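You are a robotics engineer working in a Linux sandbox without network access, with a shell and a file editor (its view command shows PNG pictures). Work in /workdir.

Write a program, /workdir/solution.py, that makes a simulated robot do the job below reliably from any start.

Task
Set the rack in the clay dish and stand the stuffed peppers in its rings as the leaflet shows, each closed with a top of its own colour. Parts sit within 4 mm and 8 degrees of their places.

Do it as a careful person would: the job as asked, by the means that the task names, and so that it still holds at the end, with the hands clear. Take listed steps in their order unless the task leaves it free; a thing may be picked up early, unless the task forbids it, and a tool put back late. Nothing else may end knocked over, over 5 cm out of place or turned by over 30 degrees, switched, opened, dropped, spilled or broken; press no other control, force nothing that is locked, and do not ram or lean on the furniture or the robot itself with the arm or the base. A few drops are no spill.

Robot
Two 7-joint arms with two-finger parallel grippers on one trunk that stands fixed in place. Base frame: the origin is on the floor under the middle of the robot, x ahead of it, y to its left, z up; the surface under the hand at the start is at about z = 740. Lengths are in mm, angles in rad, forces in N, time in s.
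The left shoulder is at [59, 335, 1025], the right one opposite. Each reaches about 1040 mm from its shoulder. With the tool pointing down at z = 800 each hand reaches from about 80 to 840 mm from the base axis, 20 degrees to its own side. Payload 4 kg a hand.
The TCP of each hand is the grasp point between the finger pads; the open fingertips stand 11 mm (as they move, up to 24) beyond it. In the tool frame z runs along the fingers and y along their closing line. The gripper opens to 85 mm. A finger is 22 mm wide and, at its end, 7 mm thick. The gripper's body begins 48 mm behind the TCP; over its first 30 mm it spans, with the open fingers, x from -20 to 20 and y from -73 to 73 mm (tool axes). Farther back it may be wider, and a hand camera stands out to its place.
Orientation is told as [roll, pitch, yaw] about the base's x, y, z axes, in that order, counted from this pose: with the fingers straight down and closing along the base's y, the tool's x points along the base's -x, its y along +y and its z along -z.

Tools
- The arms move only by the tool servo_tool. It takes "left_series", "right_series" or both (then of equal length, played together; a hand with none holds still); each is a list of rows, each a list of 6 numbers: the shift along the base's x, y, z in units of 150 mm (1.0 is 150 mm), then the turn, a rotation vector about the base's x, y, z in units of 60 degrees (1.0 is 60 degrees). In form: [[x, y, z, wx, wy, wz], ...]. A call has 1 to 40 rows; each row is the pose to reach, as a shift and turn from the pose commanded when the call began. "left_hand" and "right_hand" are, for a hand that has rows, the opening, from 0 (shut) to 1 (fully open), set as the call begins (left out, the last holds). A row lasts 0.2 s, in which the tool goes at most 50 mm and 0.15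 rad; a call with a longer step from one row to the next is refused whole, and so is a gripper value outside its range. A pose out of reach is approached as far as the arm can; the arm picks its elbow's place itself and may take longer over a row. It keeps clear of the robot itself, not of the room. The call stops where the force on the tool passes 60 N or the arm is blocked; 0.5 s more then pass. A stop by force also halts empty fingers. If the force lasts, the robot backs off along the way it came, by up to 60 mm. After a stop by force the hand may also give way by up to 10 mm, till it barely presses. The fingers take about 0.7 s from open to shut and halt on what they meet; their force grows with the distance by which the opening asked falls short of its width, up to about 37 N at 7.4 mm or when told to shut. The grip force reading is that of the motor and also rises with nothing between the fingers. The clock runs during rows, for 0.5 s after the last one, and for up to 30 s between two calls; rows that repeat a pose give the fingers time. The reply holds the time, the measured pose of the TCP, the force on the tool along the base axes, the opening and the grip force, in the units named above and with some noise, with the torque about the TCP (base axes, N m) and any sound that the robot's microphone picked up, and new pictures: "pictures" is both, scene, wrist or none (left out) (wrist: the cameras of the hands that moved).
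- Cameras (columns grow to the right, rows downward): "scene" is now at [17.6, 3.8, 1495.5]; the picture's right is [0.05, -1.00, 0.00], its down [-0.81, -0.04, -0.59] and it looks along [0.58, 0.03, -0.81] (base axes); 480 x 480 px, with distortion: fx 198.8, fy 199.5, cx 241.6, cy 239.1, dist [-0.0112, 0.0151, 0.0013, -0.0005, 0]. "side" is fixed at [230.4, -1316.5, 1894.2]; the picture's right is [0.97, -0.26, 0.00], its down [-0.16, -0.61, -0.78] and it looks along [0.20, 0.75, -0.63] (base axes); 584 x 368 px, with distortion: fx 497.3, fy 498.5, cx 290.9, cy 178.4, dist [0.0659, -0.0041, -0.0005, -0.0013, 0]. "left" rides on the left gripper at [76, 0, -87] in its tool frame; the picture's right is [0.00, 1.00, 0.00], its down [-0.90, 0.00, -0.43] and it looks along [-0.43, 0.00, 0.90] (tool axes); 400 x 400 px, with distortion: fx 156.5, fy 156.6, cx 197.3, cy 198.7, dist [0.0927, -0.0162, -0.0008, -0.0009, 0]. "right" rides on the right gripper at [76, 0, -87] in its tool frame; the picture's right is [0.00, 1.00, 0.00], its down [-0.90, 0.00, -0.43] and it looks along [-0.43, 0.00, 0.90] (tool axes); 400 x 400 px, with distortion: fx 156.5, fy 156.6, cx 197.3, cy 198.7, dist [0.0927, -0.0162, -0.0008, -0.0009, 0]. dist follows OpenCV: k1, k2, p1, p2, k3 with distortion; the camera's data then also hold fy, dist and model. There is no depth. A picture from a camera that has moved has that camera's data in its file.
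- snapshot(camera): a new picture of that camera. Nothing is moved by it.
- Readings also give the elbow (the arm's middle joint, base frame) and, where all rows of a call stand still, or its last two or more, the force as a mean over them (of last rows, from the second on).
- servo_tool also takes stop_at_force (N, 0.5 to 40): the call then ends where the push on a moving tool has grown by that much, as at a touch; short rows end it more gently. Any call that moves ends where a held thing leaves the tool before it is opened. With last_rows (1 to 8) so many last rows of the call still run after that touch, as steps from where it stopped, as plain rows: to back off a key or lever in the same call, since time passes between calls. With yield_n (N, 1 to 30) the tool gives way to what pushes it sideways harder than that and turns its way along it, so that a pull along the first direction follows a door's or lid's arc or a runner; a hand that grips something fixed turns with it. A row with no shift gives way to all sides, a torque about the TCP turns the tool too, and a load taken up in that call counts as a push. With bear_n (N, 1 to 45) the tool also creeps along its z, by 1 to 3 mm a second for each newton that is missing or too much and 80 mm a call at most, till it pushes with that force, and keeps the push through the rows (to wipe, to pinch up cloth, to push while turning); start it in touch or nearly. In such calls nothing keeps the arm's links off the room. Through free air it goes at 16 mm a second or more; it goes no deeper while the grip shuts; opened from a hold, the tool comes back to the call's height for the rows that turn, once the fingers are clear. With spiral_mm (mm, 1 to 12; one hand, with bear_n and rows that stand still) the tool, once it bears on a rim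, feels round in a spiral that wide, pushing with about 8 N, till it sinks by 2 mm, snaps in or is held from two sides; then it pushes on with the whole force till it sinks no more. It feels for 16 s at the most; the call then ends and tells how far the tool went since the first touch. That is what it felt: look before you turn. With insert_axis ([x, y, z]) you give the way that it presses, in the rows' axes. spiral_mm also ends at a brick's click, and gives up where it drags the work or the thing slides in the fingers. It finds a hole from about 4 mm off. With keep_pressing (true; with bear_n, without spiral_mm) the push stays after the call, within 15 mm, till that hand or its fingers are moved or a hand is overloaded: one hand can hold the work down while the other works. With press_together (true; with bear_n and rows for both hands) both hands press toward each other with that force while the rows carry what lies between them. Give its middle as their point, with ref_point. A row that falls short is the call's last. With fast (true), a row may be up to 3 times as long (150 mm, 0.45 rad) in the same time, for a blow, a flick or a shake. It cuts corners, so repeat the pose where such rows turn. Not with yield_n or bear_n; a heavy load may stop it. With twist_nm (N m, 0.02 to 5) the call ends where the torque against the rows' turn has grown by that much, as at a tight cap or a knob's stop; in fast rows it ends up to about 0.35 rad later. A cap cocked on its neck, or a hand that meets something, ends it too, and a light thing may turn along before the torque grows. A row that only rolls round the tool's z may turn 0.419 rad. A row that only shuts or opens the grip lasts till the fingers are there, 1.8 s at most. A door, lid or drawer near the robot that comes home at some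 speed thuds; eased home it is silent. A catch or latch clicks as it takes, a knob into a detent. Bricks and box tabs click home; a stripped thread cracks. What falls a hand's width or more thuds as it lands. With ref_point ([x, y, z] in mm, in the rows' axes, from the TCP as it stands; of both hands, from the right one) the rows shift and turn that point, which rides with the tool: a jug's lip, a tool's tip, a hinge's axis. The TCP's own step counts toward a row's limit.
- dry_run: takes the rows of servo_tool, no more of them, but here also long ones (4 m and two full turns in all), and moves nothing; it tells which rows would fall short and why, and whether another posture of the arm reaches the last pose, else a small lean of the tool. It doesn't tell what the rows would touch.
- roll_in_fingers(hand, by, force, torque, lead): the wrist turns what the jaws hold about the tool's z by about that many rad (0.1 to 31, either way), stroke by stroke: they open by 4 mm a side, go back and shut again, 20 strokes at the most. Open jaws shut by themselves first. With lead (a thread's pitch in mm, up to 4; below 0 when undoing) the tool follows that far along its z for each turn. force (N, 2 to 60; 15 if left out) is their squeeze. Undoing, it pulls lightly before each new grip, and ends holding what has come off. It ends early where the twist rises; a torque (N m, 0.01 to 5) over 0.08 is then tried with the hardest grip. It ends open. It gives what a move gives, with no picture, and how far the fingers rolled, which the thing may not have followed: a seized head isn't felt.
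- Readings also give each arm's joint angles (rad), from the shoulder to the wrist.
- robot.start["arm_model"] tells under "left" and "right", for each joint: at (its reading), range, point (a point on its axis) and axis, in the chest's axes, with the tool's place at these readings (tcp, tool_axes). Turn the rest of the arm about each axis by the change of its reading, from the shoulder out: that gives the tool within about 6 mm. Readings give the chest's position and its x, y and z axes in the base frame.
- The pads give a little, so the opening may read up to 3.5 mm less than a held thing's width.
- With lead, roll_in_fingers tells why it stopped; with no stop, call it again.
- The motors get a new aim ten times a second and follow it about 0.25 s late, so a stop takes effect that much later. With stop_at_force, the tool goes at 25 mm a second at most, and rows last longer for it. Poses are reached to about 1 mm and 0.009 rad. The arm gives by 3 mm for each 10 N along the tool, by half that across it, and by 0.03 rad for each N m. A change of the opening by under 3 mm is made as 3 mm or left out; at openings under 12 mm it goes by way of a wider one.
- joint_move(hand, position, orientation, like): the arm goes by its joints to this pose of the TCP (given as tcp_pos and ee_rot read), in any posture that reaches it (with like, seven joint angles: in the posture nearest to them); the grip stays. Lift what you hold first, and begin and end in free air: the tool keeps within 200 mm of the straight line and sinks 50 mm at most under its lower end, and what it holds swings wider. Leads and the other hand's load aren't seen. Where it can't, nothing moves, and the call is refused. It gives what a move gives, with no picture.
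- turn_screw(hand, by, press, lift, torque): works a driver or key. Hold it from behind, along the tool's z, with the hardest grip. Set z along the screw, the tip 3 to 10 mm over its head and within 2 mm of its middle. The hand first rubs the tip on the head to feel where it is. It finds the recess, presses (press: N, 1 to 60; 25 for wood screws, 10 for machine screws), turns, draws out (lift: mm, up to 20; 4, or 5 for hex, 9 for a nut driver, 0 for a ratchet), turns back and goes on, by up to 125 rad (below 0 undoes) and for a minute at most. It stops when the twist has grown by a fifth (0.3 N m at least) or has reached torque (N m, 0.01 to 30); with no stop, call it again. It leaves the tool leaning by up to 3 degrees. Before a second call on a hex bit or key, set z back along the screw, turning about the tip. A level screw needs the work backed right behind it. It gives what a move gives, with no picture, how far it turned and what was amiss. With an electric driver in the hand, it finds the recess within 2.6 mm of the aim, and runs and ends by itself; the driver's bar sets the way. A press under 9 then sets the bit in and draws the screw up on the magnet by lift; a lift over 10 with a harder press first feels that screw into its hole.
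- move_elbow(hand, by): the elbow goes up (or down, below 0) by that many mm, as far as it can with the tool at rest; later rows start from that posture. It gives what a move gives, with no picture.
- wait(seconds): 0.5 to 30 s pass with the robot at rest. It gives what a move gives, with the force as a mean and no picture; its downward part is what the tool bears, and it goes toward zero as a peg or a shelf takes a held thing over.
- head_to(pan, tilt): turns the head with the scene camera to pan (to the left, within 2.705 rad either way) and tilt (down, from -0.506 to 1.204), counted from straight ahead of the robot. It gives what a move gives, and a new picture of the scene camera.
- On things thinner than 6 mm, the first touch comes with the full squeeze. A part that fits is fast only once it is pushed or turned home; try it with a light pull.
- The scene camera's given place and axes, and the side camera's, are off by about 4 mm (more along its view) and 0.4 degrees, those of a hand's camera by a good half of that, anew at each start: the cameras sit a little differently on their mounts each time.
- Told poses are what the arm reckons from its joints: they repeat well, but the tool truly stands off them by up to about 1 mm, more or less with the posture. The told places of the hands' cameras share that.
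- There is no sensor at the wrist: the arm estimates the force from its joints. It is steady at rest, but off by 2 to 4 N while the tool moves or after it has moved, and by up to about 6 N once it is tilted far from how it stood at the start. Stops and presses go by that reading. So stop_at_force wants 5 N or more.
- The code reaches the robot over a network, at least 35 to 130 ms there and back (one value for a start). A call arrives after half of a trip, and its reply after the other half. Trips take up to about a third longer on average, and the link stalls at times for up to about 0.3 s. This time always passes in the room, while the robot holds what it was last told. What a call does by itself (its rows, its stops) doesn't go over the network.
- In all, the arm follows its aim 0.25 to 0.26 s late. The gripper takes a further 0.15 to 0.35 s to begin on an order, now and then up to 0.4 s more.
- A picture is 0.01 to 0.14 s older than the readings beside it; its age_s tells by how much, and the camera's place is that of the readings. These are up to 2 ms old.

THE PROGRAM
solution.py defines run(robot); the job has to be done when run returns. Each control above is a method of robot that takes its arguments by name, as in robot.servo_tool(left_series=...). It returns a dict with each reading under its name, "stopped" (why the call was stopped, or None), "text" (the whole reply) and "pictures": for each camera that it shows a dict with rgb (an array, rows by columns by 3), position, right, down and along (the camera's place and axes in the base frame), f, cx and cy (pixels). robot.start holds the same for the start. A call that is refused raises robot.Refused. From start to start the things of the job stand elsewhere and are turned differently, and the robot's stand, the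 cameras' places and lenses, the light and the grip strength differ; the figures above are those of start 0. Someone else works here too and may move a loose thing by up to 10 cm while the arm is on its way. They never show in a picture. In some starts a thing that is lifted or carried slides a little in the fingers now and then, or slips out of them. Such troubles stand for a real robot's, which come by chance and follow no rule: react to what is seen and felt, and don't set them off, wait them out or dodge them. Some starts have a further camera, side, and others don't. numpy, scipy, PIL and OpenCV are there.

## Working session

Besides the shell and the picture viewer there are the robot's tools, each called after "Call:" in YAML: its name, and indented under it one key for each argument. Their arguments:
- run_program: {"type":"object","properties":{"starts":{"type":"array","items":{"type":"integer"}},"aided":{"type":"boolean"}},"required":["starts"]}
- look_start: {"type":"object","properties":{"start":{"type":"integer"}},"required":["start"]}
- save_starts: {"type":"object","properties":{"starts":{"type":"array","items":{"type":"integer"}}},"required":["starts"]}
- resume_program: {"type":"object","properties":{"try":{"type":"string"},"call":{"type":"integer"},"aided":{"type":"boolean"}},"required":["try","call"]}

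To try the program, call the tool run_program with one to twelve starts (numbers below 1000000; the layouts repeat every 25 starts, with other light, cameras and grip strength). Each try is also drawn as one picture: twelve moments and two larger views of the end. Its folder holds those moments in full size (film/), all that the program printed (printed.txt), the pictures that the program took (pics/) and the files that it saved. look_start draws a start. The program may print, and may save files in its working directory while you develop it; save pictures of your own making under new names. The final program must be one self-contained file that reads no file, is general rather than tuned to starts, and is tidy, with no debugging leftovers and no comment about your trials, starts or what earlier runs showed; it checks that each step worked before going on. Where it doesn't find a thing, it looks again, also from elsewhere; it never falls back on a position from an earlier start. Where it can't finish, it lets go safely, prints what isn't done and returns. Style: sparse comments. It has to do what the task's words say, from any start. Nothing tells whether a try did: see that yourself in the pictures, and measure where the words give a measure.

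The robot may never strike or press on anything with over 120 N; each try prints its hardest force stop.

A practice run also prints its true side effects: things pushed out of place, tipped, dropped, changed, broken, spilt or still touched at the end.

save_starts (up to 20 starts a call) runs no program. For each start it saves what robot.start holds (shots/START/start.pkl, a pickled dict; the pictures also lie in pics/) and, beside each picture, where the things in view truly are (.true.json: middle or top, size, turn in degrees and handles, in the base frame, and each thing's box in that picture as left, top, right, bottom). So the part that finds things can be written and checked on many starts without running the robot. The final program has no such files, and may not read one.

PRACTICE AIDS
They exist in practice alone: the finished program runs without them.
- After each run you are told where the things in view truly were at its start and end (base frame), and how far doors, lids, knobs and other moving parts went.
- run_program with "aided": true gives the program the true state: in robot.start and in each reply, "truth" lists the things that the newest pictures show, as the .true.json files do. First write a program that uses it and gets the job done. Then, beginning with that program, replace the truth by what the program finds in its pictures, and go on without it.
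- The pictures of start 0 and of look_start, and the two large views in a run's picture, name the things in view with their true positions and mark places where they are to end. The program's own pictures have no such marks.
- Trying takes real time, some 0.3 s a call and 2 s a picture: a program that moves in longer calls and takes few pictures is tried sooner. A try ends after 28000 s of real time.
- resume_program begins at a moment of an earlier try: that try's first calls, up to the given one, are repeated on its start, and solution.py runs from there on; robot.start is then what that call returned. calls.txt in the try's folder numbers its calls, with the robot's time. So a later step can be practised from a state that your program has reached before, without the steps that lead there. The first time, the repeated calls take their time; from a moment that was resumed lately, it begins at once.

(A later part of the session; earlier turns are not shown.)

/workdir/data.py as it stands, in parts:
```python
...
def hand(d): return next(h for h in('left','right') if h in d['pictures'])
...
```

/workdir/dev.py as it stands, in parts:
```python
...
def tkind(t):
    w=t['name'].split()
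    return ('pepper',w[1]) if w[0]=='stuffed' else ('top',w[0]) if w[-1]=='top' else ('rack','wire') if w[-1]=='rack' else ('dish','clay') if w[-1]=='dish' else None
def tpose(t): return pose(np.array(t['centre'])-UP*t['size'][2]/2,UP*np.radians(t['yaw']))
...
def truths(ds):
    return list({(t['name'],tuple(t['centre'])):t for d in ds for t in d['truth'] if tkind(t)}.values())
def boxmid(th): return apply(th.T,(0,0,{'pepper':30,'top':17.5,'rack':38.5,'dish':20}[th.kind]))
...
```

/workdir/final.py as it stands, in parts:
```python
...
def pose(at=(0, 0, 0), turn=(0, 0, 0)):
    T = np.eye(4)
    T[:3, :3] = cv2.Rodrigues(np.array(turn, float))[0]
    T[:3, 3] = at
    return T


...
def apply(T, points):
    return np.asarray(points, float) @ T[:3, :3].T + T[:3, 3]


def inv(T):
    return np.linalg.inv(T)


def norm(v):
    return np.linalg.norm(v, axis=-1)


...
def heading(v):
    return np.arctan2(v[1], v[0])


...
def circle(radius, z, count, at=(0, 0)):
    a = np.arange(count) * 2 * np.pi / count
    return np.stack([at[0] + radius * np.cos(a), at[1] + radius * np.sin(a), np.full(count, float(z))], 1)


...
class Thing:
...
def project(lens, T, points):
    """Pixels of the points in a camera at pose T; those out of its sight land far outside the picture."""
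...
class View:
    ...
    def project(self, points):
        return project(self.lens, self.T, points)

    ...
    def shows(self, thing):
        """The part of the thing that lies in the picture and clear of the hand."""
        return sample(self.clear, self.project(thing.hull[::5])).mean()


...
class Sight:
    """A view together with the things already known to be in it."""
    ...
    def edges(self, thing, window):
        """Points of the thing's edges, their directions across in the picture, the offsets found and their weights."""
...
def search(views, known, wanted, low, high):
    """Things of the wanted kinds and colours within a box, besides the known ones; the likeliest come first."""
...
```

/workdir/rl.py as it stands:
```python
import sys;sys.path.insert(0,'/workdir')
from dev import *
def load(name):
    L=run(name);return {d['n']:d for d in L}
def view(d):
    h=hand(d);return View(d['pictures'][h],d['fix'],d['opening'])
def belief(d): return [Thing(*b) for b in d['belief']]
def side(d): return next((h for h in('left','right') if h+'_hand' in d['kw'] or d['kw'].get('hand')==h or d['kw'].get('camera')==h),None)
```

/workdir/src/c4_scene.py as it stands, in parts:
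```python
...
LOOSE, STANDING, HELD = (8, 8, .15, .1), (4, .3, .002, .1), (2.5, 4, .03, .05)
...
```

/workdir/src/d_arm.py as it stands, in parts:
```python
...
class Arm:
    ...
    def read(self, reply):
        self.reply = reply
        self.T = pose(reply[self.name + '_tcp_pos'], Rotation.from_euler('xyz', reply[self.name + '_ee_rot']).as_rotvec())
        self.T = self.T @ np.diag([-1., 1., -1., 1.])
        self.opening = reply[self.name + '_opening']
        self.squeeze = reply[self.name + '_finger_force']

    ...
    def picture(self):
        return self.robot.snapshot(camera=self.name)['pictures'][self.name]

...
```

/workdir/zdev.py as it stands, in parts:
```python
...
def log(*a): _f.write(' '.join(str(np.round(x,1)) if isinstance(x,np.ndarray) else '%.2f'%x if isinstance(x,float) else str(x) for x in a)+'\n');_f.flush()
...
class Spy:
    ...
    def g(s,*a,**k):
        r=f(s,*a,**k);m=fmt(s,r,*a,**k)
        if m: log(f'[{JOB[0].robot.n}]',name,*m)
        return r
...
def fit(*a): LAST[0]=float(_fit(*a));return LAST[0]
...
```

```bash
cd /workdir && awk '/^\[5[6-9][0-9]\]|^\[[6-9][0-9][0-9]\]|STOPPED/' runs/014_start10/log.txt | cut -c1-150 | grep -v "STOPPED [345]" | sed -n 1,110p
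```

```text
[565] go NOT THERE [ 453.7 -273.  1005.6] [ 450. -260. 1000.] 3]|chest position: [0.0, -0.1, 1024.7]|chest axes: [[1.0, 0.0, 0.0], [0.0, 1.0, 0.0], [0
[575] track 0.82 10 0.82 0.88 clay dish at [673. -34. 772.] tilt 0 err [-0.2 -1.6  0.4] true tilt 0
[575] update 10 16 missing {} real t 854.71
[575] === red top goal t 878.70
[583] track 0.87 2 0.85 0.88 red top at [ 499. -419.  761.] tilt 11 err [-0.7  0.9  1.5] true tilt 11
[583] measure True red top at [ 499. -419.  761.] tilt 11 err [-0.7  0.9  1.5] true tilt 11
[583] plan 2.07 right 28 0.48 True
[587] track 0.91 1 0.96 0.89 red top at [ 498. -420.  760.] tilt 12 err [-1.6 -0.3  0.5] true tilt 11
[587] track 0.88 3 0.86 0.89 red top at [ 499. -420.  761.] tilt 10 err [-0.9  0.4  0.9] true tilt 11
[588] feel_to [-0.  -0.7  0.2] None [0.4, 0.1, -0.6] 36.00 0.00
[589] track 0.95 1 1.00 0.92 red top at [ 499. -420.  760.] tilt 11 err [-1.3  0.1 -0.2] true tilt 11
[593] track 0.88 1 0.94 0.84 red top at [ 500. -420.  824.] tilt 10 err [-0.3 -0.3 -1.3] true tilt 12
[596] track 0.74 1 0.65 0.80 red top at [532.   9. 882.] tilt 8 err [-0.7 -1.2 -1.3] true tilt 10
[596] track 0.86 1 0.97 0.78 red pepper at [604. -21. 792.] tilt 8 err [-0.8  1.6  3. ] true tilt 0
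[599] feel_to [ 0.3  0.6 -0.2] None [1.6, 1.5, -2.5] 9.60 7.80
[600] feel_to [0.2 1.1 1.6] None [2.9, 0.7, 0.8] 9.60 8.20
[611] track 0.90 3 0.87 0.92 red top at [604. -21. 835.] tilt 14 err [-0.7 -0.3  2.4] true tilt 13
[611] measure True red top at [604. -21. 835.] tilt 14 err [-0.7 -0.3  2.4] true tilt 13
[611] === green top goal t 938.00
[619] track 0.93 2 0.87 0.97 green top at [ 800. -195.  769.] tilt 1 err [-0.9  0.3  0.1] true tilt 0
[619] track 0.92 2 0.84 0.97 green top at [ 800. -195.  769.] tilt 0 err [-1.   0.3  0.4] true tilt 0
[619] measure True green top at [ 800. -195.  769.] tilt 0 err [-1.   0.3  0.4] true tilt 0
[619] plan 0.37 right 28 0.32 True
[623] track 0.92 1 0.86 0.96 green top at [ 800. -195.  769.] tilt 1 err [-0.9  0.1  0.5] true tilt 0
[623] track 0.93 3 0.85 0.98 green top at [ 800. -195.  769.] tilt 0 err [-0.9  0.2  0.3] true tilt 0
[624] feel_to [ 0.3 -0.4 -0.5] None [2.2, 0.1, 0.1] 36.00 0.10
[625] track 0.91 1 0.84 0.95 green top at [ 800. -195.  769.] tilt 0 err [-0.5 -0.1 -0.1] true tilt 0
[629] track 0.82 1 0.71 0.89 green top at [ 800. -195.  879.] tilt 0 err [-0.6 -0.2 -1.9] true tilt 0
[632] track 0.84 1 0.75 0.89 green top at [666. -29. 887.] tilt 11 err [-0.4 -0.  -1.1] true tilt 11
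[632] track 0.82 1 0.97 0.72 green pepper at [713.  25. 792.] tilt 13 err [-2.8  3.9  2.8] true tilt 0
[635] feel_to [ 0.4 -0.5 -0. ] None [2.4, 0.5, -0.6] 9.20 15.60
[636] feel_to [0.7 0.4 3.7] None [3.1, 0.2, 3.2] 9.20 15.10
[647] track 0.83 3 0.66 0.95 green top at [713.  24. 836.] tilt 18 err [-2.2  1.2  3.3] true tilt 27
[647] measure True green top at [713.  24. 836.] tilt 18 err [-2.2  1.2  3.3] true tilt 27
[647] === green top goal t 982.70
[656] track 0.87 2 0.77 0.93 green top at [ 482. -197.  759.] tilt 1 err [-1.  -0.6  2.1] true tilt 0
[656] track 0.88 2 0.82 0.92 green top at [ 482. -197.  758.] tilt 0 err [-0.7 -1.2  0.6] true tilt 0
[656] measure True green top at [ 482. -197.  758.] tilt 0 err [-0.7 -1.2  0.6] true tilt 0
[656] plan 1.08 right 28 0.32 True
[661] track 0.90 1 0.81 0.96 green top at [ 482. -197.  757.] tilt 0 err [-1.  -0.7  0.5] true tilt 0
[661] track 0.90 3 0.82 0.95 green top at [ 482. -197.  758.] tilt 0 err [-0.8 -0.8  0.8] true tilt 0
[662] feel_to [-0.3  0.2 -0.4] None [1.1, 0.5, 0.1] 36.40 0.10
[663] track 0.91 1 0.85 0.96 green top at [ 482. -197.  757.] tilt 0 err [-0.9 -1.  -0.2] true tilt 0
[667] track 0.80 1 0.70 0.86 green top at [ 482. -197.  848.] tilt 1 err [-0.9 -0.7 -2. ] true tilt 0
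[670] track 0.84 1 0.78 0.88 green top at [588. -15. 889.] tilt 0 err [-1.   0.3 -0.3] true tilt 1
[670] track 0.72 1 0.78 0.68 green pepper at [647.  31. 787.] tilt 1 err [-1.  -0.4 -1.6] true tilt 0
[673] feel_to [ 0.1 -0.2 -0.6] None [1.5, 0.7, -0.8] 9.20 17.00
[674] feel_to [0.1 0.6 4.9] touch [2.1, -0.5, -1.4] 9.20 17.30
[685] track 0.87 3 0.72 0.97 green top at [647.  30. 830.] tilt 5 err [-1.3 -1.5  0.4] true tilt 0
[685] measure True green top at [647.  30. 830.] tilt 5 err [-1.3 -1.5  0.4] true tilt 0
[685] === green top goal t 1037.30
[695] track 0.93 2 0.87 0.97 green top at [ 611. -478.  759.] tilt 0 err [-0.9  0.3  1.7] true tilt 0
[695] track 0.92 2 0.84 0.97 green top at [ 611. -478.  758.] tilt 0 err [-0.9  0.1  0.8] true tilt 0
[695] measure True green top at [ 611. -478.  758.] tilt 0 err [-0.9  0.1  0.8] true tilt 0
[695] plan 0.51 right 28 0.16 True
[698] track 0.92 1 0.86 0.97 green top at [ 611. -478.  758.] tilt 1 err [-0.6  0.2  0.5] true tilt 0
[698] track 0.93 3 0.85 0.98 green top at [ 611. -478.  758.] tilt 0 err [-0.8  0.2  1. ] true tilt 0
[699] feel_to [ 0.1 -0.1 -0.6] None [1.4, 1.2, -1.3] 36.40 0.10
[700] track 0.92 1 0.88 0.95 green top at [ 611. -478.  757.] tilt 1 err [-0.6  0.3 -0.3] true tilt 0
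[704] track 0.75 1 0.60 0.85 green top at [ 611. -478.  823.] tilt 0 err [-0.4  0.9 -1.3] true tilt 0
[707] track 0.74 1 0.65 0.80 green top at [ 561. -117.  888.] tilt 1 err [-0.1 -0.2 -0.3] true tilt 1
[707] track 0.75 1 0.79 0.72 green pepper at [630. -87. 788.] tilt 0 err [-1.2 -1.9 -0.8] true tilt 0
[710] feel_to [ 0.3 -1.1 -0.5] None [1.1, 1.8, -0.3] 9.20 16.90
[711] feel_to [ 0.1 -0.8  3.7] touch [1.5, 0.8, -0.3] 9.20 16.80
[721] track 0.86 3 0.69 0.98 green top at [630. -87. 831.] tilt 1 err [-0.1 -0.1  0.7] true tilt 0
[721] measure True green top at [630. -87. 831.] tilt 1 err [-0.1 -0.1  0.7] true tilt 0
[721] === green top goal t 1090.30
[731] track 0.91 2 0.88 0.94 green top at [504. 349. 762.] tilt 34 err [ 0.9  0.4 -0.5] true tilt 34
[731] measure True green top at [504. 349. 762.] tilt 34 err [ 0.9  0.4 -0.5] true tilt 34
[731] plan 2.26 right 28 0.16 True
[736] track 0.94 1 0.93 0.94 green top at [503. 348. 762.] tilt 34 err [-0.1 -1.2 -0.4] true tilt 34
[736] track 0.91 3 0.87 0.94 green top at [504. 349. 762.] tilt 34 err [ 0.6 -0.1 -0.3] true tilt 34
[737] feel_to [0.  0.1 0.4] None [3.5, 0.4, -1.4] 36.00 0.00
[738] track 0.92 1 0.87 0.96 green top at [503. 348. 761.] tilt 34 err [ 0.3 -1.3 -0.6] true tilt 34
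[742] track 0.68 1 0.51 0.79 green top at [503. 348. 828.] tilt 34 err [-0.3 -1.4 -0.8] true tilt 34
[745] track 0.84 1 0.73 0.91 green top at [ 627. -124.  888.] tilt 1 err [-0.2  0.2 -0.1] true tilt 1
[745] track 0.84 1 0.96 0.76 green pepper at [697. -96. 788.] tilt 0 err [ 0.1 -0.9 -1.3] true tilt 0
[748] feel_to [-0.5  0.5  0.3] None [2.5, 0.8, 0.2] 9.60 6.80
[749] feel_to [0.6 0.1 5. ] None [2.2, 0.7, 4.3] 9.60 7.00
[751] go NOT THERE [695.3 -96.6 943.9] [696.5 -96.4 948. ] 1]|chest position: [0.0, -0.1, 1024.7]|chest axes: [[1.0, 0.0, 0.0], [0.0, 1.0, 0.0], [0.0,
[751] !!! SETBACK the right arm did not get there
[776] track 0.81 10 0.81 0.76 clay dish at [673. -34. 772.] tilt 0 err [-0.2 -2.   0.3] true tilt 0
[776] update 10 16 missing {} real t 1159.42
[782] track 0.84 3 0.84 0.76 clay dish at [674. -34. 772.] tilt 0 err [ 1.1 -1.9  0.1] true tilt 0
[782] update 3 16 missing {} real t 1165.74
```

```bash
cd /workdir && for r in 013_start0 014_start3 014_start9 014_start5 014_start2; do echo $r; grep -E "track.*(dish|rack)|feel_to" runs/$r/log.txt | sed -n 2,14p | grep -v feel_to | cut -c1-110; done
```

```text
013_start0
[20] track True 2 0.97 0.51 clay dish at [651.  75. 772.] tilt 0 err [ 1.2  0.1 -0.1] true tilt 0
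[24] track True 2 0.94 0.51 wire rack at [734. 364. 791.] tilt 0 err [0.5 1.1 0.6] true tilt 0
[24] track True 2 0.94 0.51 wire rack at [734. 364. 791.] tilt 0 err [0.5 1.2 0.5] true tilt 0
[27] track True 1 0.94 0.51 wire rack at [733. 364. 790.] tilt 0 err [0.4 1.4 0.4] true tilt 0
[27] track True 3 0.94 0.51 wire rack at [733. 364. 791.] tilt 0 err [0.5 1.3 0.6] true tilt 0
[30] track True 1 0.94 0.51 wire rack at [733. 364. 790.] tilt 0 err [0.3 1.4 0.5] true tilt 0
[33] track True 1 0.89 0.51 wire rack at [732. 365. 844.] tilt 0 err [0.1 1.3 1. ] true tilt 0
[36] track True 1 0.89 0.51 wire rack at [651.  75. 911.] tilt 0 err [0.3 1.3 0.8] true tilt 0
[36] track True 1 0.90 0.51 clay dish at [651.  75. 772.] tilt 0 err [ 1.4 -0.3 -0.1] true tilt 0
[47] track True 3 0.93 0.51 wire rack at [651.  74. 797.] tilt 0 err [0.5 0.8 0.1] true tilt 0
014_start3
[19] track 0.94 2 0.94 0.35 clay dish at [650.  73. 771.] tilt 0 err [ 0.2 -1.7 -0.5] true tilt 0
[23] track 0.95 2 0.95 0.35 wire rack at [732. 363. 790.] tilt 0 err [-0.5 -0.2  0.3] true tilt 0
[23] track 0.95 2 0.95 0.35 wire rack at [732. 363. 790.] tilt 0 err [-0.7 -0.1  0.4] true tilt 0
[26] track 0.95 1 0.95 0.35 wire rack at [732. 363. 789.] tilt 0 err [-0.8  0.2 -0.8] true tilt 0
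[26] track 0.95 3 0.95 0.35 wire rack at [732. 363. 790.] tilt 0 err [-0.7 -0.1  0.1] true tilt 0
[28] track 0.95 1 0.95 0.35 wire rack at [732. 363. 790.] tilt 0 err [-0.7  0.2 -0.4] true tilt 0
[31] track 0.89 1 0.89 0.35 wire rack at [731. 363. 845.] tilt 0 err [-0.7  0.4 -0.4] true tilt 0
[34] track 0.87 1 0.87 0.35 wire rack at [650.  74. 910.] tilt 0 err [-0.6  0.6  0. ] true tilt 0
[34] track 0.85 1 0.85 0.35 clay dish at [651.  74. 771.] tilt 0 err [ 0.5 -1.3 -0.6] true tilt 0
[45] track 0.84 3 0.84 0.35 wire rack at [651.  74. 796.] tilt 0 err [-0.7  0.  -1. ] true tilt 0
014_start9
[19] track 0.98 2 0.98 0.30 clay dish at [650. 174. 772.] tilt 0 err [ 0.1 -1.5 -0.5] true tilt 0
[23] track 0.95 2 0.95 0.30 wire rack at [733. 462. 791.] tilt 0 err [-0.  -0.7  0.9] true tilt 0
[23] track 0.95 2 0.95 0.30 wire rack at [733. 462. 791.] tilt 0 err [-0.  -0.6  0.7] true tilt 0
[26] track 0.95 1 0.95 0.30 wire rack at [733. 463. 790.] tilt 0 err [-0.3 -0.3  0. ] true tilt 0
[26] track 0.95 3 0.95 0.30 wire rack at [733. 462. 791.] tilt 0 err [-0.1 -0.6  0.7] true tilt 0
[28] track 0.93 1 0.93 0.30 wire rack at [733. 463. 790.] tilt 0 err [-0.4 -0.2  0.1] true tilt 0
[31] track 0.95 1 0.95 0.30 wire rack at [732. 463. 843.] tilt 0 err [-0.4 -0.2  0.4] true tilt 0
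[33] track 0.93 1 0.93 0.30 wire rack at [651. 174. 891.] tilt 0 err [-0.  -0.3  0.6] true tilt 0
[33] track 0.89 1 0.89 0.30 clay dish at [650. 173. 771.] tilt 0 err [ 0.3 -2.3 -0.5] true tilt 0
[43] track 0.84 3 0.84 0.30 wire rack at [651. 173. 797.] tilt 0 err [ 0.1 -1.2 -0.3] true tilt 0
014_start5
[19] track 0.85 2 0.85 0.71 clay dish at [704.  59. 772.] tilt 0 err [-0.9 -0.8 -0.1] true tilt 0
[23] track 0.94 2 0.94 0.71 wire rack at [782. 313. 790.] tilt 1 err [-0.6  0.5 -0. ] true tilt 0
[23] track 0.94 2 0.94 0.71 wire rack at [782. 314. 790.] tilt 0 err [-0.9  0.6  0.2] true tilt 0
[26] track 0.94 1 0.94 0.71 wire rack at [783. 313. 790.] tilt 0 err [-0.5 -0.1  0.3] true tilt 0
[26] track 0.94 3 0.94 0.71 wire rack at [782. 313. 790.] tilt 0 err [-0.7  0.4  0.3] true tilt 0
[28] track 0.94 1 0.94 0.71 wire rack at [783. 313. 791.] tilt 0 err [-0.  -0.1  0.5] true tilt 0
[31] track 0.88 1 0.88 0.71 wire rack at [782. 314. 845.] tilt 0 err [ 0.6 -0.   0.8] true tilt 0
[34] track 0.92 1 0.92 0.71 wire rack at [704.  60. 891.] tilt 0 err [-0.7 -0.2  0.8] true tilt 0
[34] track 0.89 1 0.89 0.71 clay dish at [705.  59. 772.] tilt 0 err [ 0.  -1.4 -0.2] true tilt 0
[53] track 0.89 6 0.89 0.71 clay dish at [705.  60. 772.] tilt 0 err [0.3 0.5 0. ] true tilt 0
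[58] track 0.91 2 0.91 0.71 clay dish at [705.  60. 772.] tilt 0 err [-0.5  0.3 -0.1] true tilt 0
014_start2
[19] track 0.94 2 0.94 0.19 clay dish at [652.  73. 772.] tilt 0 err [ 2.3 -2.4 -0.1] true tilt 0
[23] track 0.95 2 0.95 0.19 wire rack at [735. 362. 792.] tilt 0 err [ 1.6 -1.3  2.3] true tilt 0
[23] track 0.95 2 0.95 0.19 wire rack at [735. 362. 791.] tilt 0 err [ 1.8 -1.2  1.5] true tilt 0
[26] track 0.96 1 0.96 0.19 wire rack at [734. 362. 791.] tilt 0 err [ 1.5 -1.2  0.8] true tilt 0
[26] track 0.95 3 0.95 0.19 wire rack at [735. 362. 792.] tilt 0 err [ 1.6 -1.3  1.7] true tilt 0
[28] track 0.95 1 0.95 0.19 wire rack at [734. 362. 791.] tilt 0 err [ 1.3 -1.   0.8] true tilt 0
[31] track 0.94 1 0.94 0.19 wire rack at [734. 362. 845.] tilt 0 err [ 0.8 -0.6  1.7] true tilt 0
[34] track 0.94 1 0.94 0.19 wire rack at [652.  73. 910.] tilt 0 err [ 0.6 -1.3  1.7] true tilt 0
[34] track 0.85 1 0.85 0.19 clay dish at [652.  73. 772.] tilt 0 err [ 2.  -2.4 -0.1] true tilt 0
[45] track 0.83 3 0.83 0.19 wire rack at [652.  72. 798.] tilt 0 err [ 1.4 -1.6  1.3] true tilt 0
```

```bash
cd /workdir && cat > /tmp/v2.py <<'E'
from rl import *
np.set_printoptions(precision=1,suppress=True)
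R=[]
for r in ('013_start0','014_start3','014_start9','014_start5','014_start2','014_start10'):
    L=load(r);k=0
    for n,d in L.items():
        if d['tag']!='snapshot' or not d.get('truth'): continue
        T={tkind(t)[0]:t for t in d['truth'] if tkind(t)}
        if 'dish' not in T or 'rack' not in T or abs(T['rack']['centre'][2]-797.5)>1.6 or norm(np.subtract(T['rack']['centre'],T['dish']['centre'])[:2])>6: continue
        v=view(d);B=belief(d)
        if len(B)<2 or B[1].kind!='rack' or B[1].T[2,3]>765: continue
        if v.shows(B[0])<.6 or norm(v.eye-B[0].middle)>330: continue
        if sum(norm((b.middle-B[0].middle)[:2])<100 for b in B[2:])>4: continue
        out=[]
        for i in (0,1):
            th=Thing(B[i].kind,B[i].colour,tpose(T[B[i].kind]));th.T[2,3]=(752,759)[i]
            s=fit(th,[Sight(v,[b for b in B if b is not B[i]])],(6,4,3,2),STANDING);out.append((boxmid(th)-T[B[i].kind]['centre'])[:2])
        R.append(np.r_[v.eye-B[0].middle,out[0]-out[1],out[1]]);print(r,n,hand(d),R[-1],round(v.shows(B[0]),2))
R=np.array(R);A=np.c_[np.ones(len(R)),R[:,:2]/R[:,2:3]];c=np.linalg.lstsq(A,R[:,3:5],rcond=None)[0];print(c,(R[:,3:5]-A@c).std(0))
E
python - < /tmp/v2.py
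```

```text
013_start0 43 left [  5.  -86.  191.4   1.2  -1.4   0.2   1. ] 0.85
013_start0 45 left [-47.7 -85.3 243.    0.6  -1.3   0.5   0.7] 0.95
013_start0 47 left [-48.4  81.4 243.2   0.7  -0.2   0.3   0.5] 0.97
013_start0 65 left [-53.3  -0.9 239.8   1.7  -1.2   0.7   0.8] 0.89
013_start0 72 left [ 24.2   0.7 235.8   2.3  -0.9   0.2   1.2] 0.64
013_start0 90 left [ -0.9  97.8 234.4   0.4  -0.8  -0.4   0.6] 0.86
013_start0 97 left [ -1.1  18.3 228.3  -0.    0.   -0.5   0.3] 0.9
013_start0 117 right [  -0.5 -107.7  234.8    0.5    1.6   -0.3    0.8] 0.86
013_start0 124 right [ -0.5 -32.  231.8   1.2  -1.1  -0.7   0.1] 0.89
013_start0 127 right [ -1.7 -69.3 193.3   1.1  -1.   -0.1   0.4] 0.6
013_start0 142 right [-87.7  14.1 232.5   0.7  -0.9  -0.4  -0.5] 0.97
013_start0 149 right [-22.9  54.8 230.8   1.8  -1.1  -0.3  -0.7] 0.84
013_start0 168 right [-87.5 -49.6 231.9   0.4  -0.8  -0.2   0.2] 0.83
014_start3 41 left [ 10.2 -81.5 188.2   1.4  -1.   -0.8   0. ] 0.84
014_start3 43 left [-49.3 -81.1 241.4   1.2  -1.4  -1.4  -0.4] 0.94
014_start3 45 left [-48.6  85.8 241.8   2.2   0.9  -0.8   0.2] 1.0
014_start3 62 left [-32.8   3.7 232.5   0.4   0.2  -1.1  -0.2] 0.94
014_start3 69 left [ 41.9   4.2 229.1   1.7   0.3  -1.   -0.1] 0.74
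014_start3 113 right [  -0.5 -104.3  238.1    1.    -0.    -0.3    1. ] 0.88
014_start3 120 right [ -1.2 -30.2 232.9   1.8   0.7  -0.9   1.1] 0.89
014_start3 123 right [ -2.2 -66.9 194.5   0.8  -0.5  -0.5   1.4] 0.62
014_start3 137 right [-92.1  23.6 234.6   0.5   0.4  -1.2   0.6] 0.99
014_start3 144 right [-16.9  43.3 232.3   2.1   1.2  -0.9   0.5] 0.86
014_start3 163 right [-71.3 -28.6 228.    0.7  -0.5  -0.6   0.7] 0.86
014_start9 39 left [  7.8 -82.7 190.4   0.6  -0.6  -0.1  -1.4] 0.85
014_start9 41 left [-49.3 -83.9 243.2   0.   -0.2   0.1  -1.3] 0.91
014_start9 43 left [ -0.4  97.5 242.2   0.1   0.2   0.   -1. ] 0.93
014_start9 62 right [-50.8 -12.8 240.6   0.1   0.2   1.6   0.5] 0.88
014_start9 69 right [ 21.6   8.9 239.1   1.    0.3   0.4   0.5] 0.6
014_start9 79 right [-50.3 -81.9 246.4   0.8  -0.1   0.8   1.2] 1.0
014_start9 81 right [-85.3  51.5 245.7   0.4   0.1   1.    0.2] 1.0
014_start9 91 left [ -0.8  98.2 243.1   1.   -0.1  -0.4  -1. ] 0.93
014_start9 93 left [-49.6 -85.  243.7   0.4  -0.3  -0.5  -1. ] 0.91
014_start9 111 left [-11.3  34.9 235.2   1.3   0.7  -0.9  -0.9] 0.69
014_start9 159 right [  91.5 -186.1  233.2    0.7    0.8   -0.     0.8] 0.64
014_start9 161 right [-87.7  18.9 236.5   0.7   0.3   0.6   0.8] 0.97
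014_start9 168 right [-25.3  55.9 233.9   1.9   0.8   0.6   0.1] 0.84
014_start9 186 right [-89.3 -50.9 235.6   0.5   0.    0.1   1.4] 0.91
014_start5 79 left [ 67.1   6.4 199.2   1.   -1.3  -0.8  -0. ] 0.78
014_start5 81 left [ 45.3  85.3 242.6   0.7  -0.1  -0.2   0.4] 0.93
014_start5 83 left [-100.    -0.   240.9   -0.2   -1.5   -0.6    0.4] 0.96
014_start5 102 right [-28.6 -13.9 240.2   1.   -1.4  -0.7   1.6] 0.89
014_start5 109 right [ 34.   24.8 238.8   2.2  -1.6  -1.8   1.4] 0.67
014_start5 154 right [-102.4   -3.   241.1   -0.2   -1.8   -1.4    2.2] 0.91
014_start5 161 right [-24.3   0.6 238.5   1.7  -1.8  -1.4   1.5] 0.9
014_start5 179 right [ 10.1  16.4 245.    1.7  -2.7  -1.6   1.6] 0.6
014_start2 41 left [  4.3 -80.6 187.2   0.9  -0.9   1.4  -1.2] 0.85
014_start2 43 left [-51.4 -82.9 238.8   1.1  -1.5   2.   -1.6] 0.93
014_start2 45 left [-48.9  85.1 238.5   0.4  -0.1   1.1  -2.8] 1.0
014_start2 63 left [-12.5  51.1 234.    1.4  -0.2   1.1  -2.4] 0.84
014_start2 87 left [ -9.8  32.4 226.9   1.3   1.5   0.6  -0.7] 0.69
014_start2 114 right [  -4.9 -101.2  241.3    0.2    0.3   -0.6   -1.3] 0.89
014_start2 121 right [ -1.3 -26.8 237.5  -0.   -0.   -0.1  -1.7] 0.9
014_start2 124 right [  0.4 -68.3 201.3   0.5  -0.5  -0.1  -1.3] 0.61
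014_start2 139 right [-87.5  17.7 241.5   0.4   0.3   0.4  -1.9] 0.99
014_start2 146 right [-23.8  58.3 237.4   1.9   1.2  -0.1  -1.9] 0.86
014_start2 164 right [-72.9 -41.6 234.6   0.3  -0.1   0.   -1.7] 0.74
014_start10 79 left [ 68.   -7.9 197.    0.8  -1.9   0.2   0. ] 0.77
014_start10 81 left [-49.3  86.3 239.8   0.5  -1.5   0.7  -0.3] 1.0
014_start10 83 left [-50.6 -81.7 240.6   0.4  -1.4   0.1   0.1] 0.94
014_start10 102 right [-46.8 -82.6 244.5   0.9  -1.7  -0.8   0.9] 1.0
014_start10 104 right [-46.4  85.1 244.8  -0.4  -0.4  -0.2   0.2] 0.93
014_start10 114 left [-48.8  87.1 239.3   1.   -2.    0.7  -0.5] 1.0
014_start10 116 left [-51.1 -81.1 239.9   0.7  -1.5   0.4   0.3] 0.93
014_start10 138 right [ -4.6  -4.3 228.   -0.2  -1.5  -0.4   0.2] 0.91
014_start10 145 right [ 64.7  27.7 221.5   1.6  -1.9  -1.2   0.2] 0.84
014_start10 164 right [ 39.9 -13.5 235.6   1.7  -2.1  -1.3   0.7] 0.71
014_start10 189 right [-78.7  14.  223.4  -0.2  -1.1  -1.2   0.6] 0.65
014_start10 196 right [ -2.8  -0.9 222.9   0.6  -1.8  -1.1   0.4] 0.92
014_start10 213 right [ 24.3  29.  235.3   2.   -2.2  -1.2   0.9] 0.76
[[ 1.  -0.6]
 [ 1.4 -0.3]
 [ 0.4  0.2]] [0.6 1. ]
```

```bash
cd /workdir && cat > /tmp/v3.py <<'E'
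from rl import *
np.set_printoptions(precision=2,suppress=True)
import collections
G=collections.defaultdict(list)
for r in ('013_start0','014_start3','014_start9','014_start5','014_start2','014_start10'):
    L=load(r);k=0;g=collections.defaultdict(list)
    for n,d in L.items():
        if d['tag']!='snapshot' or not d.get('truth'): continue
        T={tkind(t)[0]:t for t in d['truth'] if tkind(t)}
        if 'dish' not in T or 'rack' not in T or abs(T['rack']['centre'][2]-797.5)>1.6 or norm(np.subtract(T['rack']['centre'],T['dish']['centre'])[:2])>6: continue
        v=view(d);B=belief(d)
        if len(B)<2 or B[1].kind!='rack' or B[1].T[2,3]>765: continue
        if v.shows(B[0])<.6 or norm(v.eye-B[0].middle)>400: continue
        if sum(norm((b.middle-B[0].middle)[:2])<100 for b in B[2:])>5: continue
        th=Thing('rack','wire',tpose(T['rack']));th.T[2,3]=759
        fit(th,[Sight(v,[b for b in B if b is not B[1]])],(6,4,3,2),STANDING);e=(boxmid(th)-T['rack']['centre'])*(1,1,0)
        D=Thing('dish','clay',pose(e)@tpose(T['dish']));D.T[2,3]=752
        p,nn,o,w=Sight(v,B[1:]).edges(D,3);px=v.project(p)
        sl=np.stack([((v.project(p+e)-px)*nn).sum(1) for e in np.eye(3)],1);o=o/norm(sl[:,:2]);q=p-D.T[:3,3];l=abs(apply(inv(D.T),p))
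        for name,m in (('far',(q[:,0]>0)&(l[:,1]>100)&(l[:,0]<95)),('near',(q[:,0]<0)&(l[:,1]>100)&(l[:,0]<95)),('left',(q[:,1]>0)&(l[:,0]>112)&(l[:,1]<85)),('right',(q[:,1]<0)&(l[:,0]>112)&(l[:,1]<85))):
            for tb,mm in (('top',q[:,2]>20),('bot',q[:,2]<20)):
                k=m&mm&(w>.8)
                if k.sum()>3: g[name,tb].append(np.median(o[k]))
    print(r,{k[0]+k[1]:(round(float(np.mean(x)),1),len(x)) for k,x in sorted(g.items())}, T['dish']['size'],T['dish']['yaw'])
E
python - < /tmp/v3.py
```

```text
013_start0 {'fartop': (1.5, 14), 'lefttop': (-0.9, 12), 'neartop': (0.6, 11), 'righttop': (0.8, 13)} [264.0, 212.0, 40.0] -90.0
014_start3 {'fartop': (1.0, 12), 'lefttop': (-0.1, 11), 'neartop': (-1.4, 10), 'righttop': (0.7, 12)} [264.0, 212.0, 40.0] -90.0
014_start9 {'fartop': (1.3, 17), 'leftbot': (0.4, 1), 'lefttop': (0.8, 16), 'nearbot': (-0.5, 1), 'neartop': (0.4, 16), 'rightbot': (-0.7, 1), 'righttop': (0.5, 16)} [264.0, 212.0, 40.0] -90.0
014_start5 {'farbot': (3.6, 1), 'fartop': (0.4, 11), 'lefttop': (0.8, 12), 'nearbot': (3.5, 1), 'neartop': (-0.8, 12), 'righttop': (0.7, 12)} [264.0, 212.0, 40.0] -177.0
014_start2 {'fartop': (1.1, 40), 'leftbot': (0.3, 4), 'lefttop': (-0.2, 28), 'neartop': (-0.0, 38), 'rightbot': (1.1, 1), 'righttop': (0.4, 38)} [264.0, 212.0, 40.0] -90.0
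014_start10 {'farbot': (0.0, 2), 'fartop': (-0.5, 18), 'lefttop': (-0.6, 18), 'nearbot': (1.4, 2), 'neartop': (-1.3, 18), 'righttop': (0.0, 18)} [264.0, 212.0, 40.0] -8.0
```

```bash
cd /workdir && cat > /tmp/v4.py <<'E'
from rl import *
ims=[]
for r,n in (('013_start0',97),('014_start10',138),('014_start5',161),('014_start3',120)):
    L=load(r);d=L[n];T={tkind(t)[0]:t for t in d['truth'] if tkind(t)};v=view(d);B=belief(d)
    th=Thing('rack','wire',tpose(T['rack']));th.T[2,3]=759
    fit(th,[Sight(v,[b for b in B if b is not B[1]])],(6,4,3,2),STANDING);e=(boxmid(th)-T['rack']['centre'])*(1,1,0)
    D=Thing('dish','clay',pose(e)@tpose(T['dish']));D.T[2,3]=752
    s=3;im=cv2.resize(v.lens['rgb'][:,:,::-1],None,fx=s,fy=s,interpolation=cv2.INTER_CUBIC)
    p,nn,o,w=Sight(v,B[1:]).edges(D,3);px=v.project(p)
    for u,a,b,c in zip(px,nn,o,w):
        cv2.circle(im,tuple(np.round(((u+.5)*s-.5)*8).astype(int).tolist()),8,(255,255,0),-1,cv2.LINE_AA,3)
    c=(v.project(D.middle)*s).astype(int);im=np.pad(im,((400,400),(400,400),(0,0)));ims.append(im[c[1]+400-340:c[1]+400+300,c[0]+400-350:c[0]+400+350])
cv2.imwrite('/tmp/a.png',np.vstack([np.hstack(ims[:2]),np.hstack(ims[2:])]))
E
python - < /tmp/v4.py
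```

```text
(no output)
```

View /tmp/a.png

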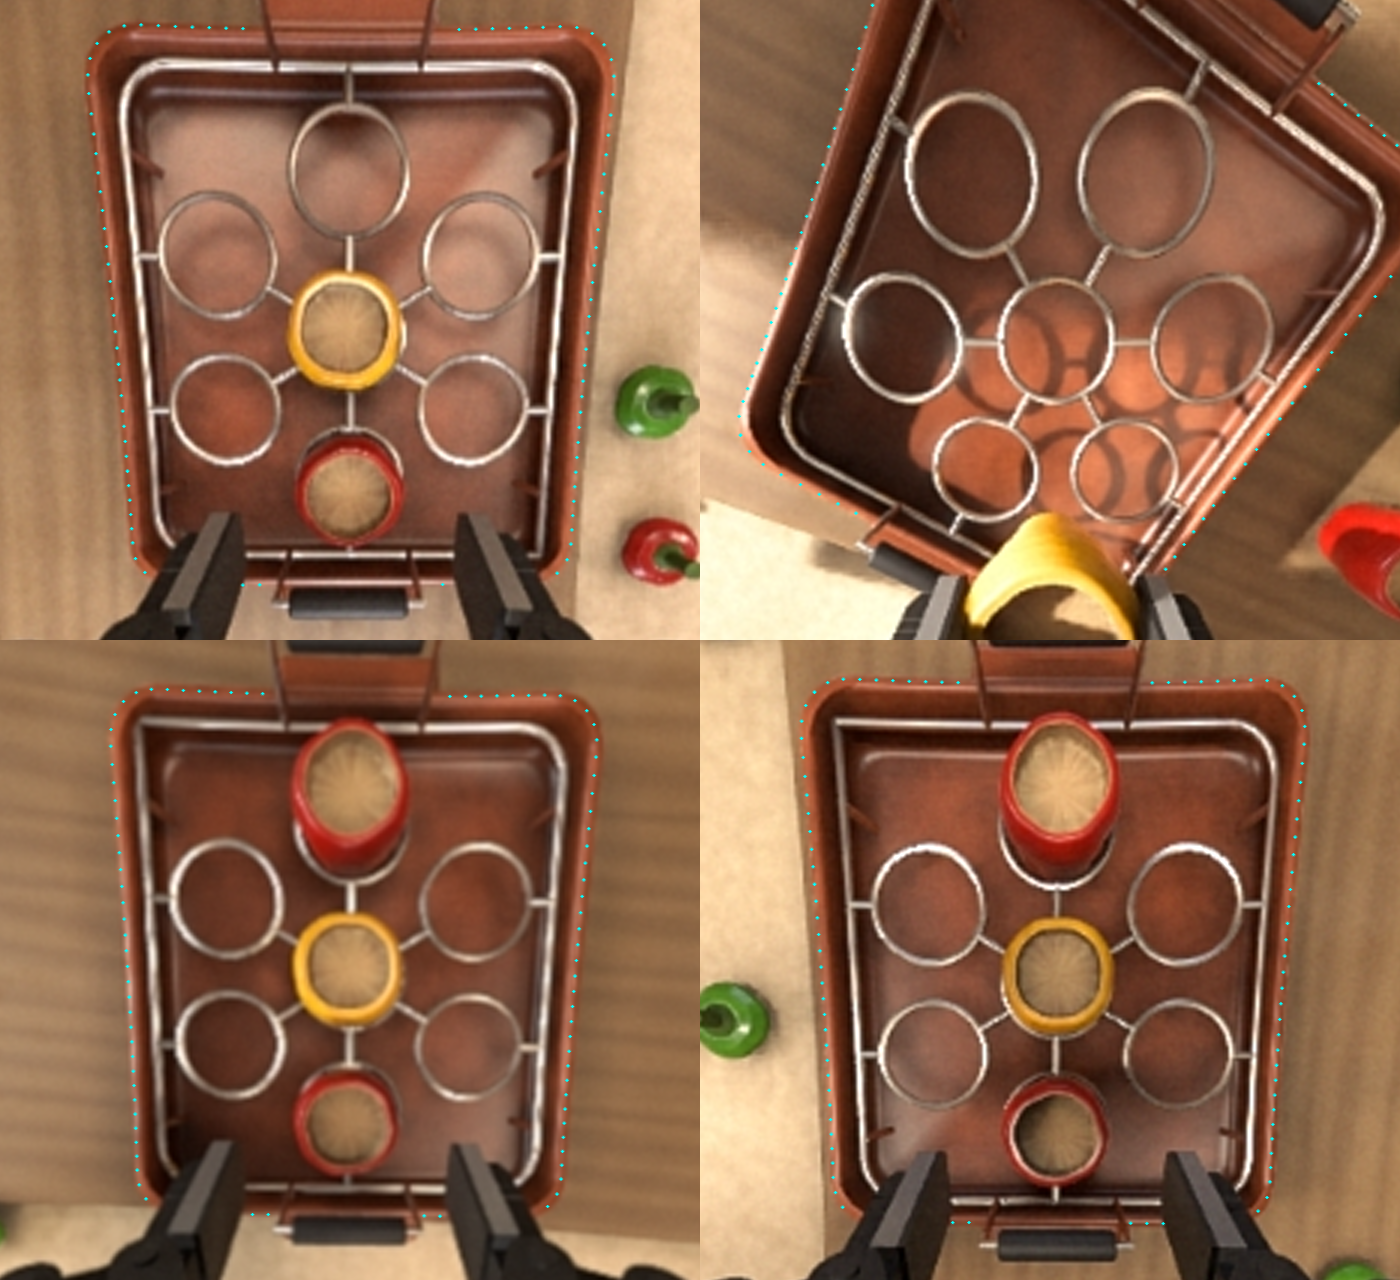

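```bash
cd /workdir && cat > /tmp/v5.py <<'E'
from rl import *
import re
np.set_printoptions(precision=1,suppress=True)
num=lambda s:np.array([float(x) for x in s.split()])
R=[]
for r in ('013_start0','014_start3','014_start9','014_start5','014_start2','014_start10'):
    L=load(r);txt=open(f'/workdir/runs/{r}/log.txt').read().split('\n')
    S=[d for d in L.values() if d['tag']=='snapshot' and d.get('truth')];TT=truths(S[-3:])
    for i,l in enumerate(txt):
        m=re.match(r'\[(\d+)\] track .* top at \[(.*?)\] tilt (\d+) err \[(.*?)\]',l);m2=re.match(r'\[(\d+)\] track .* pepper at \[(.*?)\] tilt (\d+) err \[(.*?)\]',txt[i+1]) if m else None
        if m and m2 and m[1]==m2[1] and 'feel_to' in txt[i+3] and m2[3]=='0':
            n=int(m[1]);d=L[n];p=num(m2[2]);g=lambda k:min((t for t in TT if tkind(t)[0]==k),key=lambda t:norm(np.array(t['centre'][:2])-p[:2]))['centre']
            b=min((b for b in belief(d) if b.kind=='pepper'),key=lambda b:norm(b.middle-p));p0=min((t for t in d['truth'] if tkind(t) and tkind(t)[0]=='pepper'),key=lambda t:norm(np.array(t['centre'])-p))['centre']
            lag=num(re.search(r'feel_to \[(.*?)\]',txt[i+2])[1]);end=num(re.search(r'feel_to \[(.*?)\]',txt[i+3])[1])
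            row=np.r_[(num(m2[4])-num(m[4]))[:2],(b.middle-p0-num(m[4]))[:2],(end-.7*lag)[:2],np.subtract(g('top'),g('pepper'))[:2],np.subtract(g('pepper'),p0)[:2]];R.append(row)
            print(r[4:],n,hand(d)[0],round(np.degrees(heading(d['T'][:3,0]))),row)
R=np.array(R);print(R.mean(0),R.std(0));print('unexplained',(R[:,6:8]-R[:,:2]-R[:,4:6]).std(0))
E
python - < /tmp/v5.py
```

```text
start0 249 l -45 [-0.7 -1.2  0.2 -0.3  0.4 -0.   0.  -3.   0.   1. ]
start0 283 l -45 [-0.9 -0.4 -1.1 -0.6  0.1 -0.3 -1.  -1.   1.   1. ]
start0 319 r 31 [ 1.4  0.1  0.9 -1.6 -0.1  0.4  1.  -1.   0.   1. ]
start0 353 r 45 [-0.3 -0.3  0.2 -0.4  0.2  0.3 -1.  -2.  -1.   4. ]
start0 428 l -31 [ 0.9 -1.1  1.2 -5.5 -0.9 -0.2 -1.  -2.   0.   0. ]
start0 463 l -31 [ 0.  -0.9  0.8 -4.  -0.5 -0.1 -1.  -1.   0.   0. ]
start0 530 r 30 [ 0.2 -0.4  1.4 -0.6  0.5  0.2  0.  -1.   0.   0. ]
start0 565 r 30 [-0.4 -0.8 -1.7 -0.7 -0.   0.6  0.   1.   0.   0. ]
start3 244 r -1 [-0.3 -0.3  1.2 -1.7  0.2  0.   0.   0.   0.   0. ]
start3 279 l -15 [ 1.3 -0.3  1.3  0.6  0.3 -0.1  1.   0.   0.   0. ]
start3 317 r 31 [ 0.4 -0.6  0.5 -2.4  0.3 -0.1  0.  -1.   0.   0. ]
start3 355 r 45 [ 0.7  0.5  1.3  1.   0.1 -0.   0.   1.   0.   0. ]
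start3 390 r 75 [ 0.5 -1.7  1.2 -1.3 -0.3 -0.5  0.  -2.   0.   0. ]
start3 427 l -30 [ 0.3  1.6  0.5  1.8 -0.1 -0.1  0.   1.   0.   0. ]
start3 464 r 31 [-1.3 -1.7  0.6  0.1 -0.1  0.  -1.  -2.   0.   0. ]
start9 303 l -15 [ 0.2 -0.9  0.9  0.  -0.  -0.5 -1.   1.   0.   0. ]
start9 337 l -15 [ 0.8 -1.4  1.3 -1.6 -0.1  0.1  1.  -1.   0.   0. ]
start9 372 l -15 [ 0.6 -0.1  2.1  2.2 -0.1 -0.1  1.   0.   0.   0. ]
start9 409 l -15 [ 1.  -0.2  2.3  2.4 -0.1 -0.2  1.   0.   0.   0. ]
start9 445 l -60 [ 0.3  0.6  1.7  2.  -0.9 -0.9  1.   0.   0.   0. ]
start9 482 l -16 [0.5 0.1 2.3 1.2 0.7 0.2 1.  1.  0.  0. ]
start5 526 l -28 [-1.1 -1.5 -1.2 -0.9 -0.6  0.1 -1.  -1.   0.   0. ]
start5 596 r 33 [-0.2 -0.3  0.  -1.3  0.9 -0.  -1.  -1.   0.   0. ]
start5 632 l -13 [ 0.8 -0.8 -0.3  0.2 -0.8 -1.4  0.  -2.   0.   0. ]
start5 668 r 33 [-0.8 -0.5 -0.4 -1.3 -0.6  0.5 -1.   1.   0.   0. ]
start5 702 r 48 [ 1.4 -1.2  1.9 -2.1  1.  -0.2  1.  -2.   0.   0. ]
start5 737 r 33 [ 0.6 -0.8  1.  -0.7  0.4  0.5  1.   0.   0.   0. ]
start5 773 r 19 [-0.4 -0.3  0.7 -0.4  0.2  0.7  0.   1.   0.   0. ]
start2 779 l -47 [-0.1 -0.5  0.5 -2.2  0.1 -0.6  0.   0.   0.   0. ]
start2 816 r 44 [ 0.8 -0.1  1.8  1.3 -0.2 -0.1  0.  -1.   0.   0. ]
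start2 851 r 45 [-0.1  0.5  0.9  1.5  0.1  0.7  1.   1.   0.   0. ]
start2 888 l 1 [ 0.4  0.2 -0.2  0.9  0.3  0.6  0.   0.   0.   0. ]
start2 924 r 45 [-0.7 -1.   0.5  0.4  0.7 -0.4  0.  -1.   0.   0. ]
start10 707 r 22 [-1.1 -1.7 -1.1 -2.5 -0.1 -0.  -1.  -2.   0.   0. ]
start10 745 r 22 [ 0.3 -1.1  0.1 -1.2  0.9 -0.2 -1.  -1.   1.   0. ]
[ 0.1 -0.5  0.7 -0.5  0.1 -0.  -0.  -0.6  0.   0.2] [0.7 0.7 1.  1.7 0.5 0.4 0.8 1.1 0.3 0.7]
unexplained [0.7 0.8]
```

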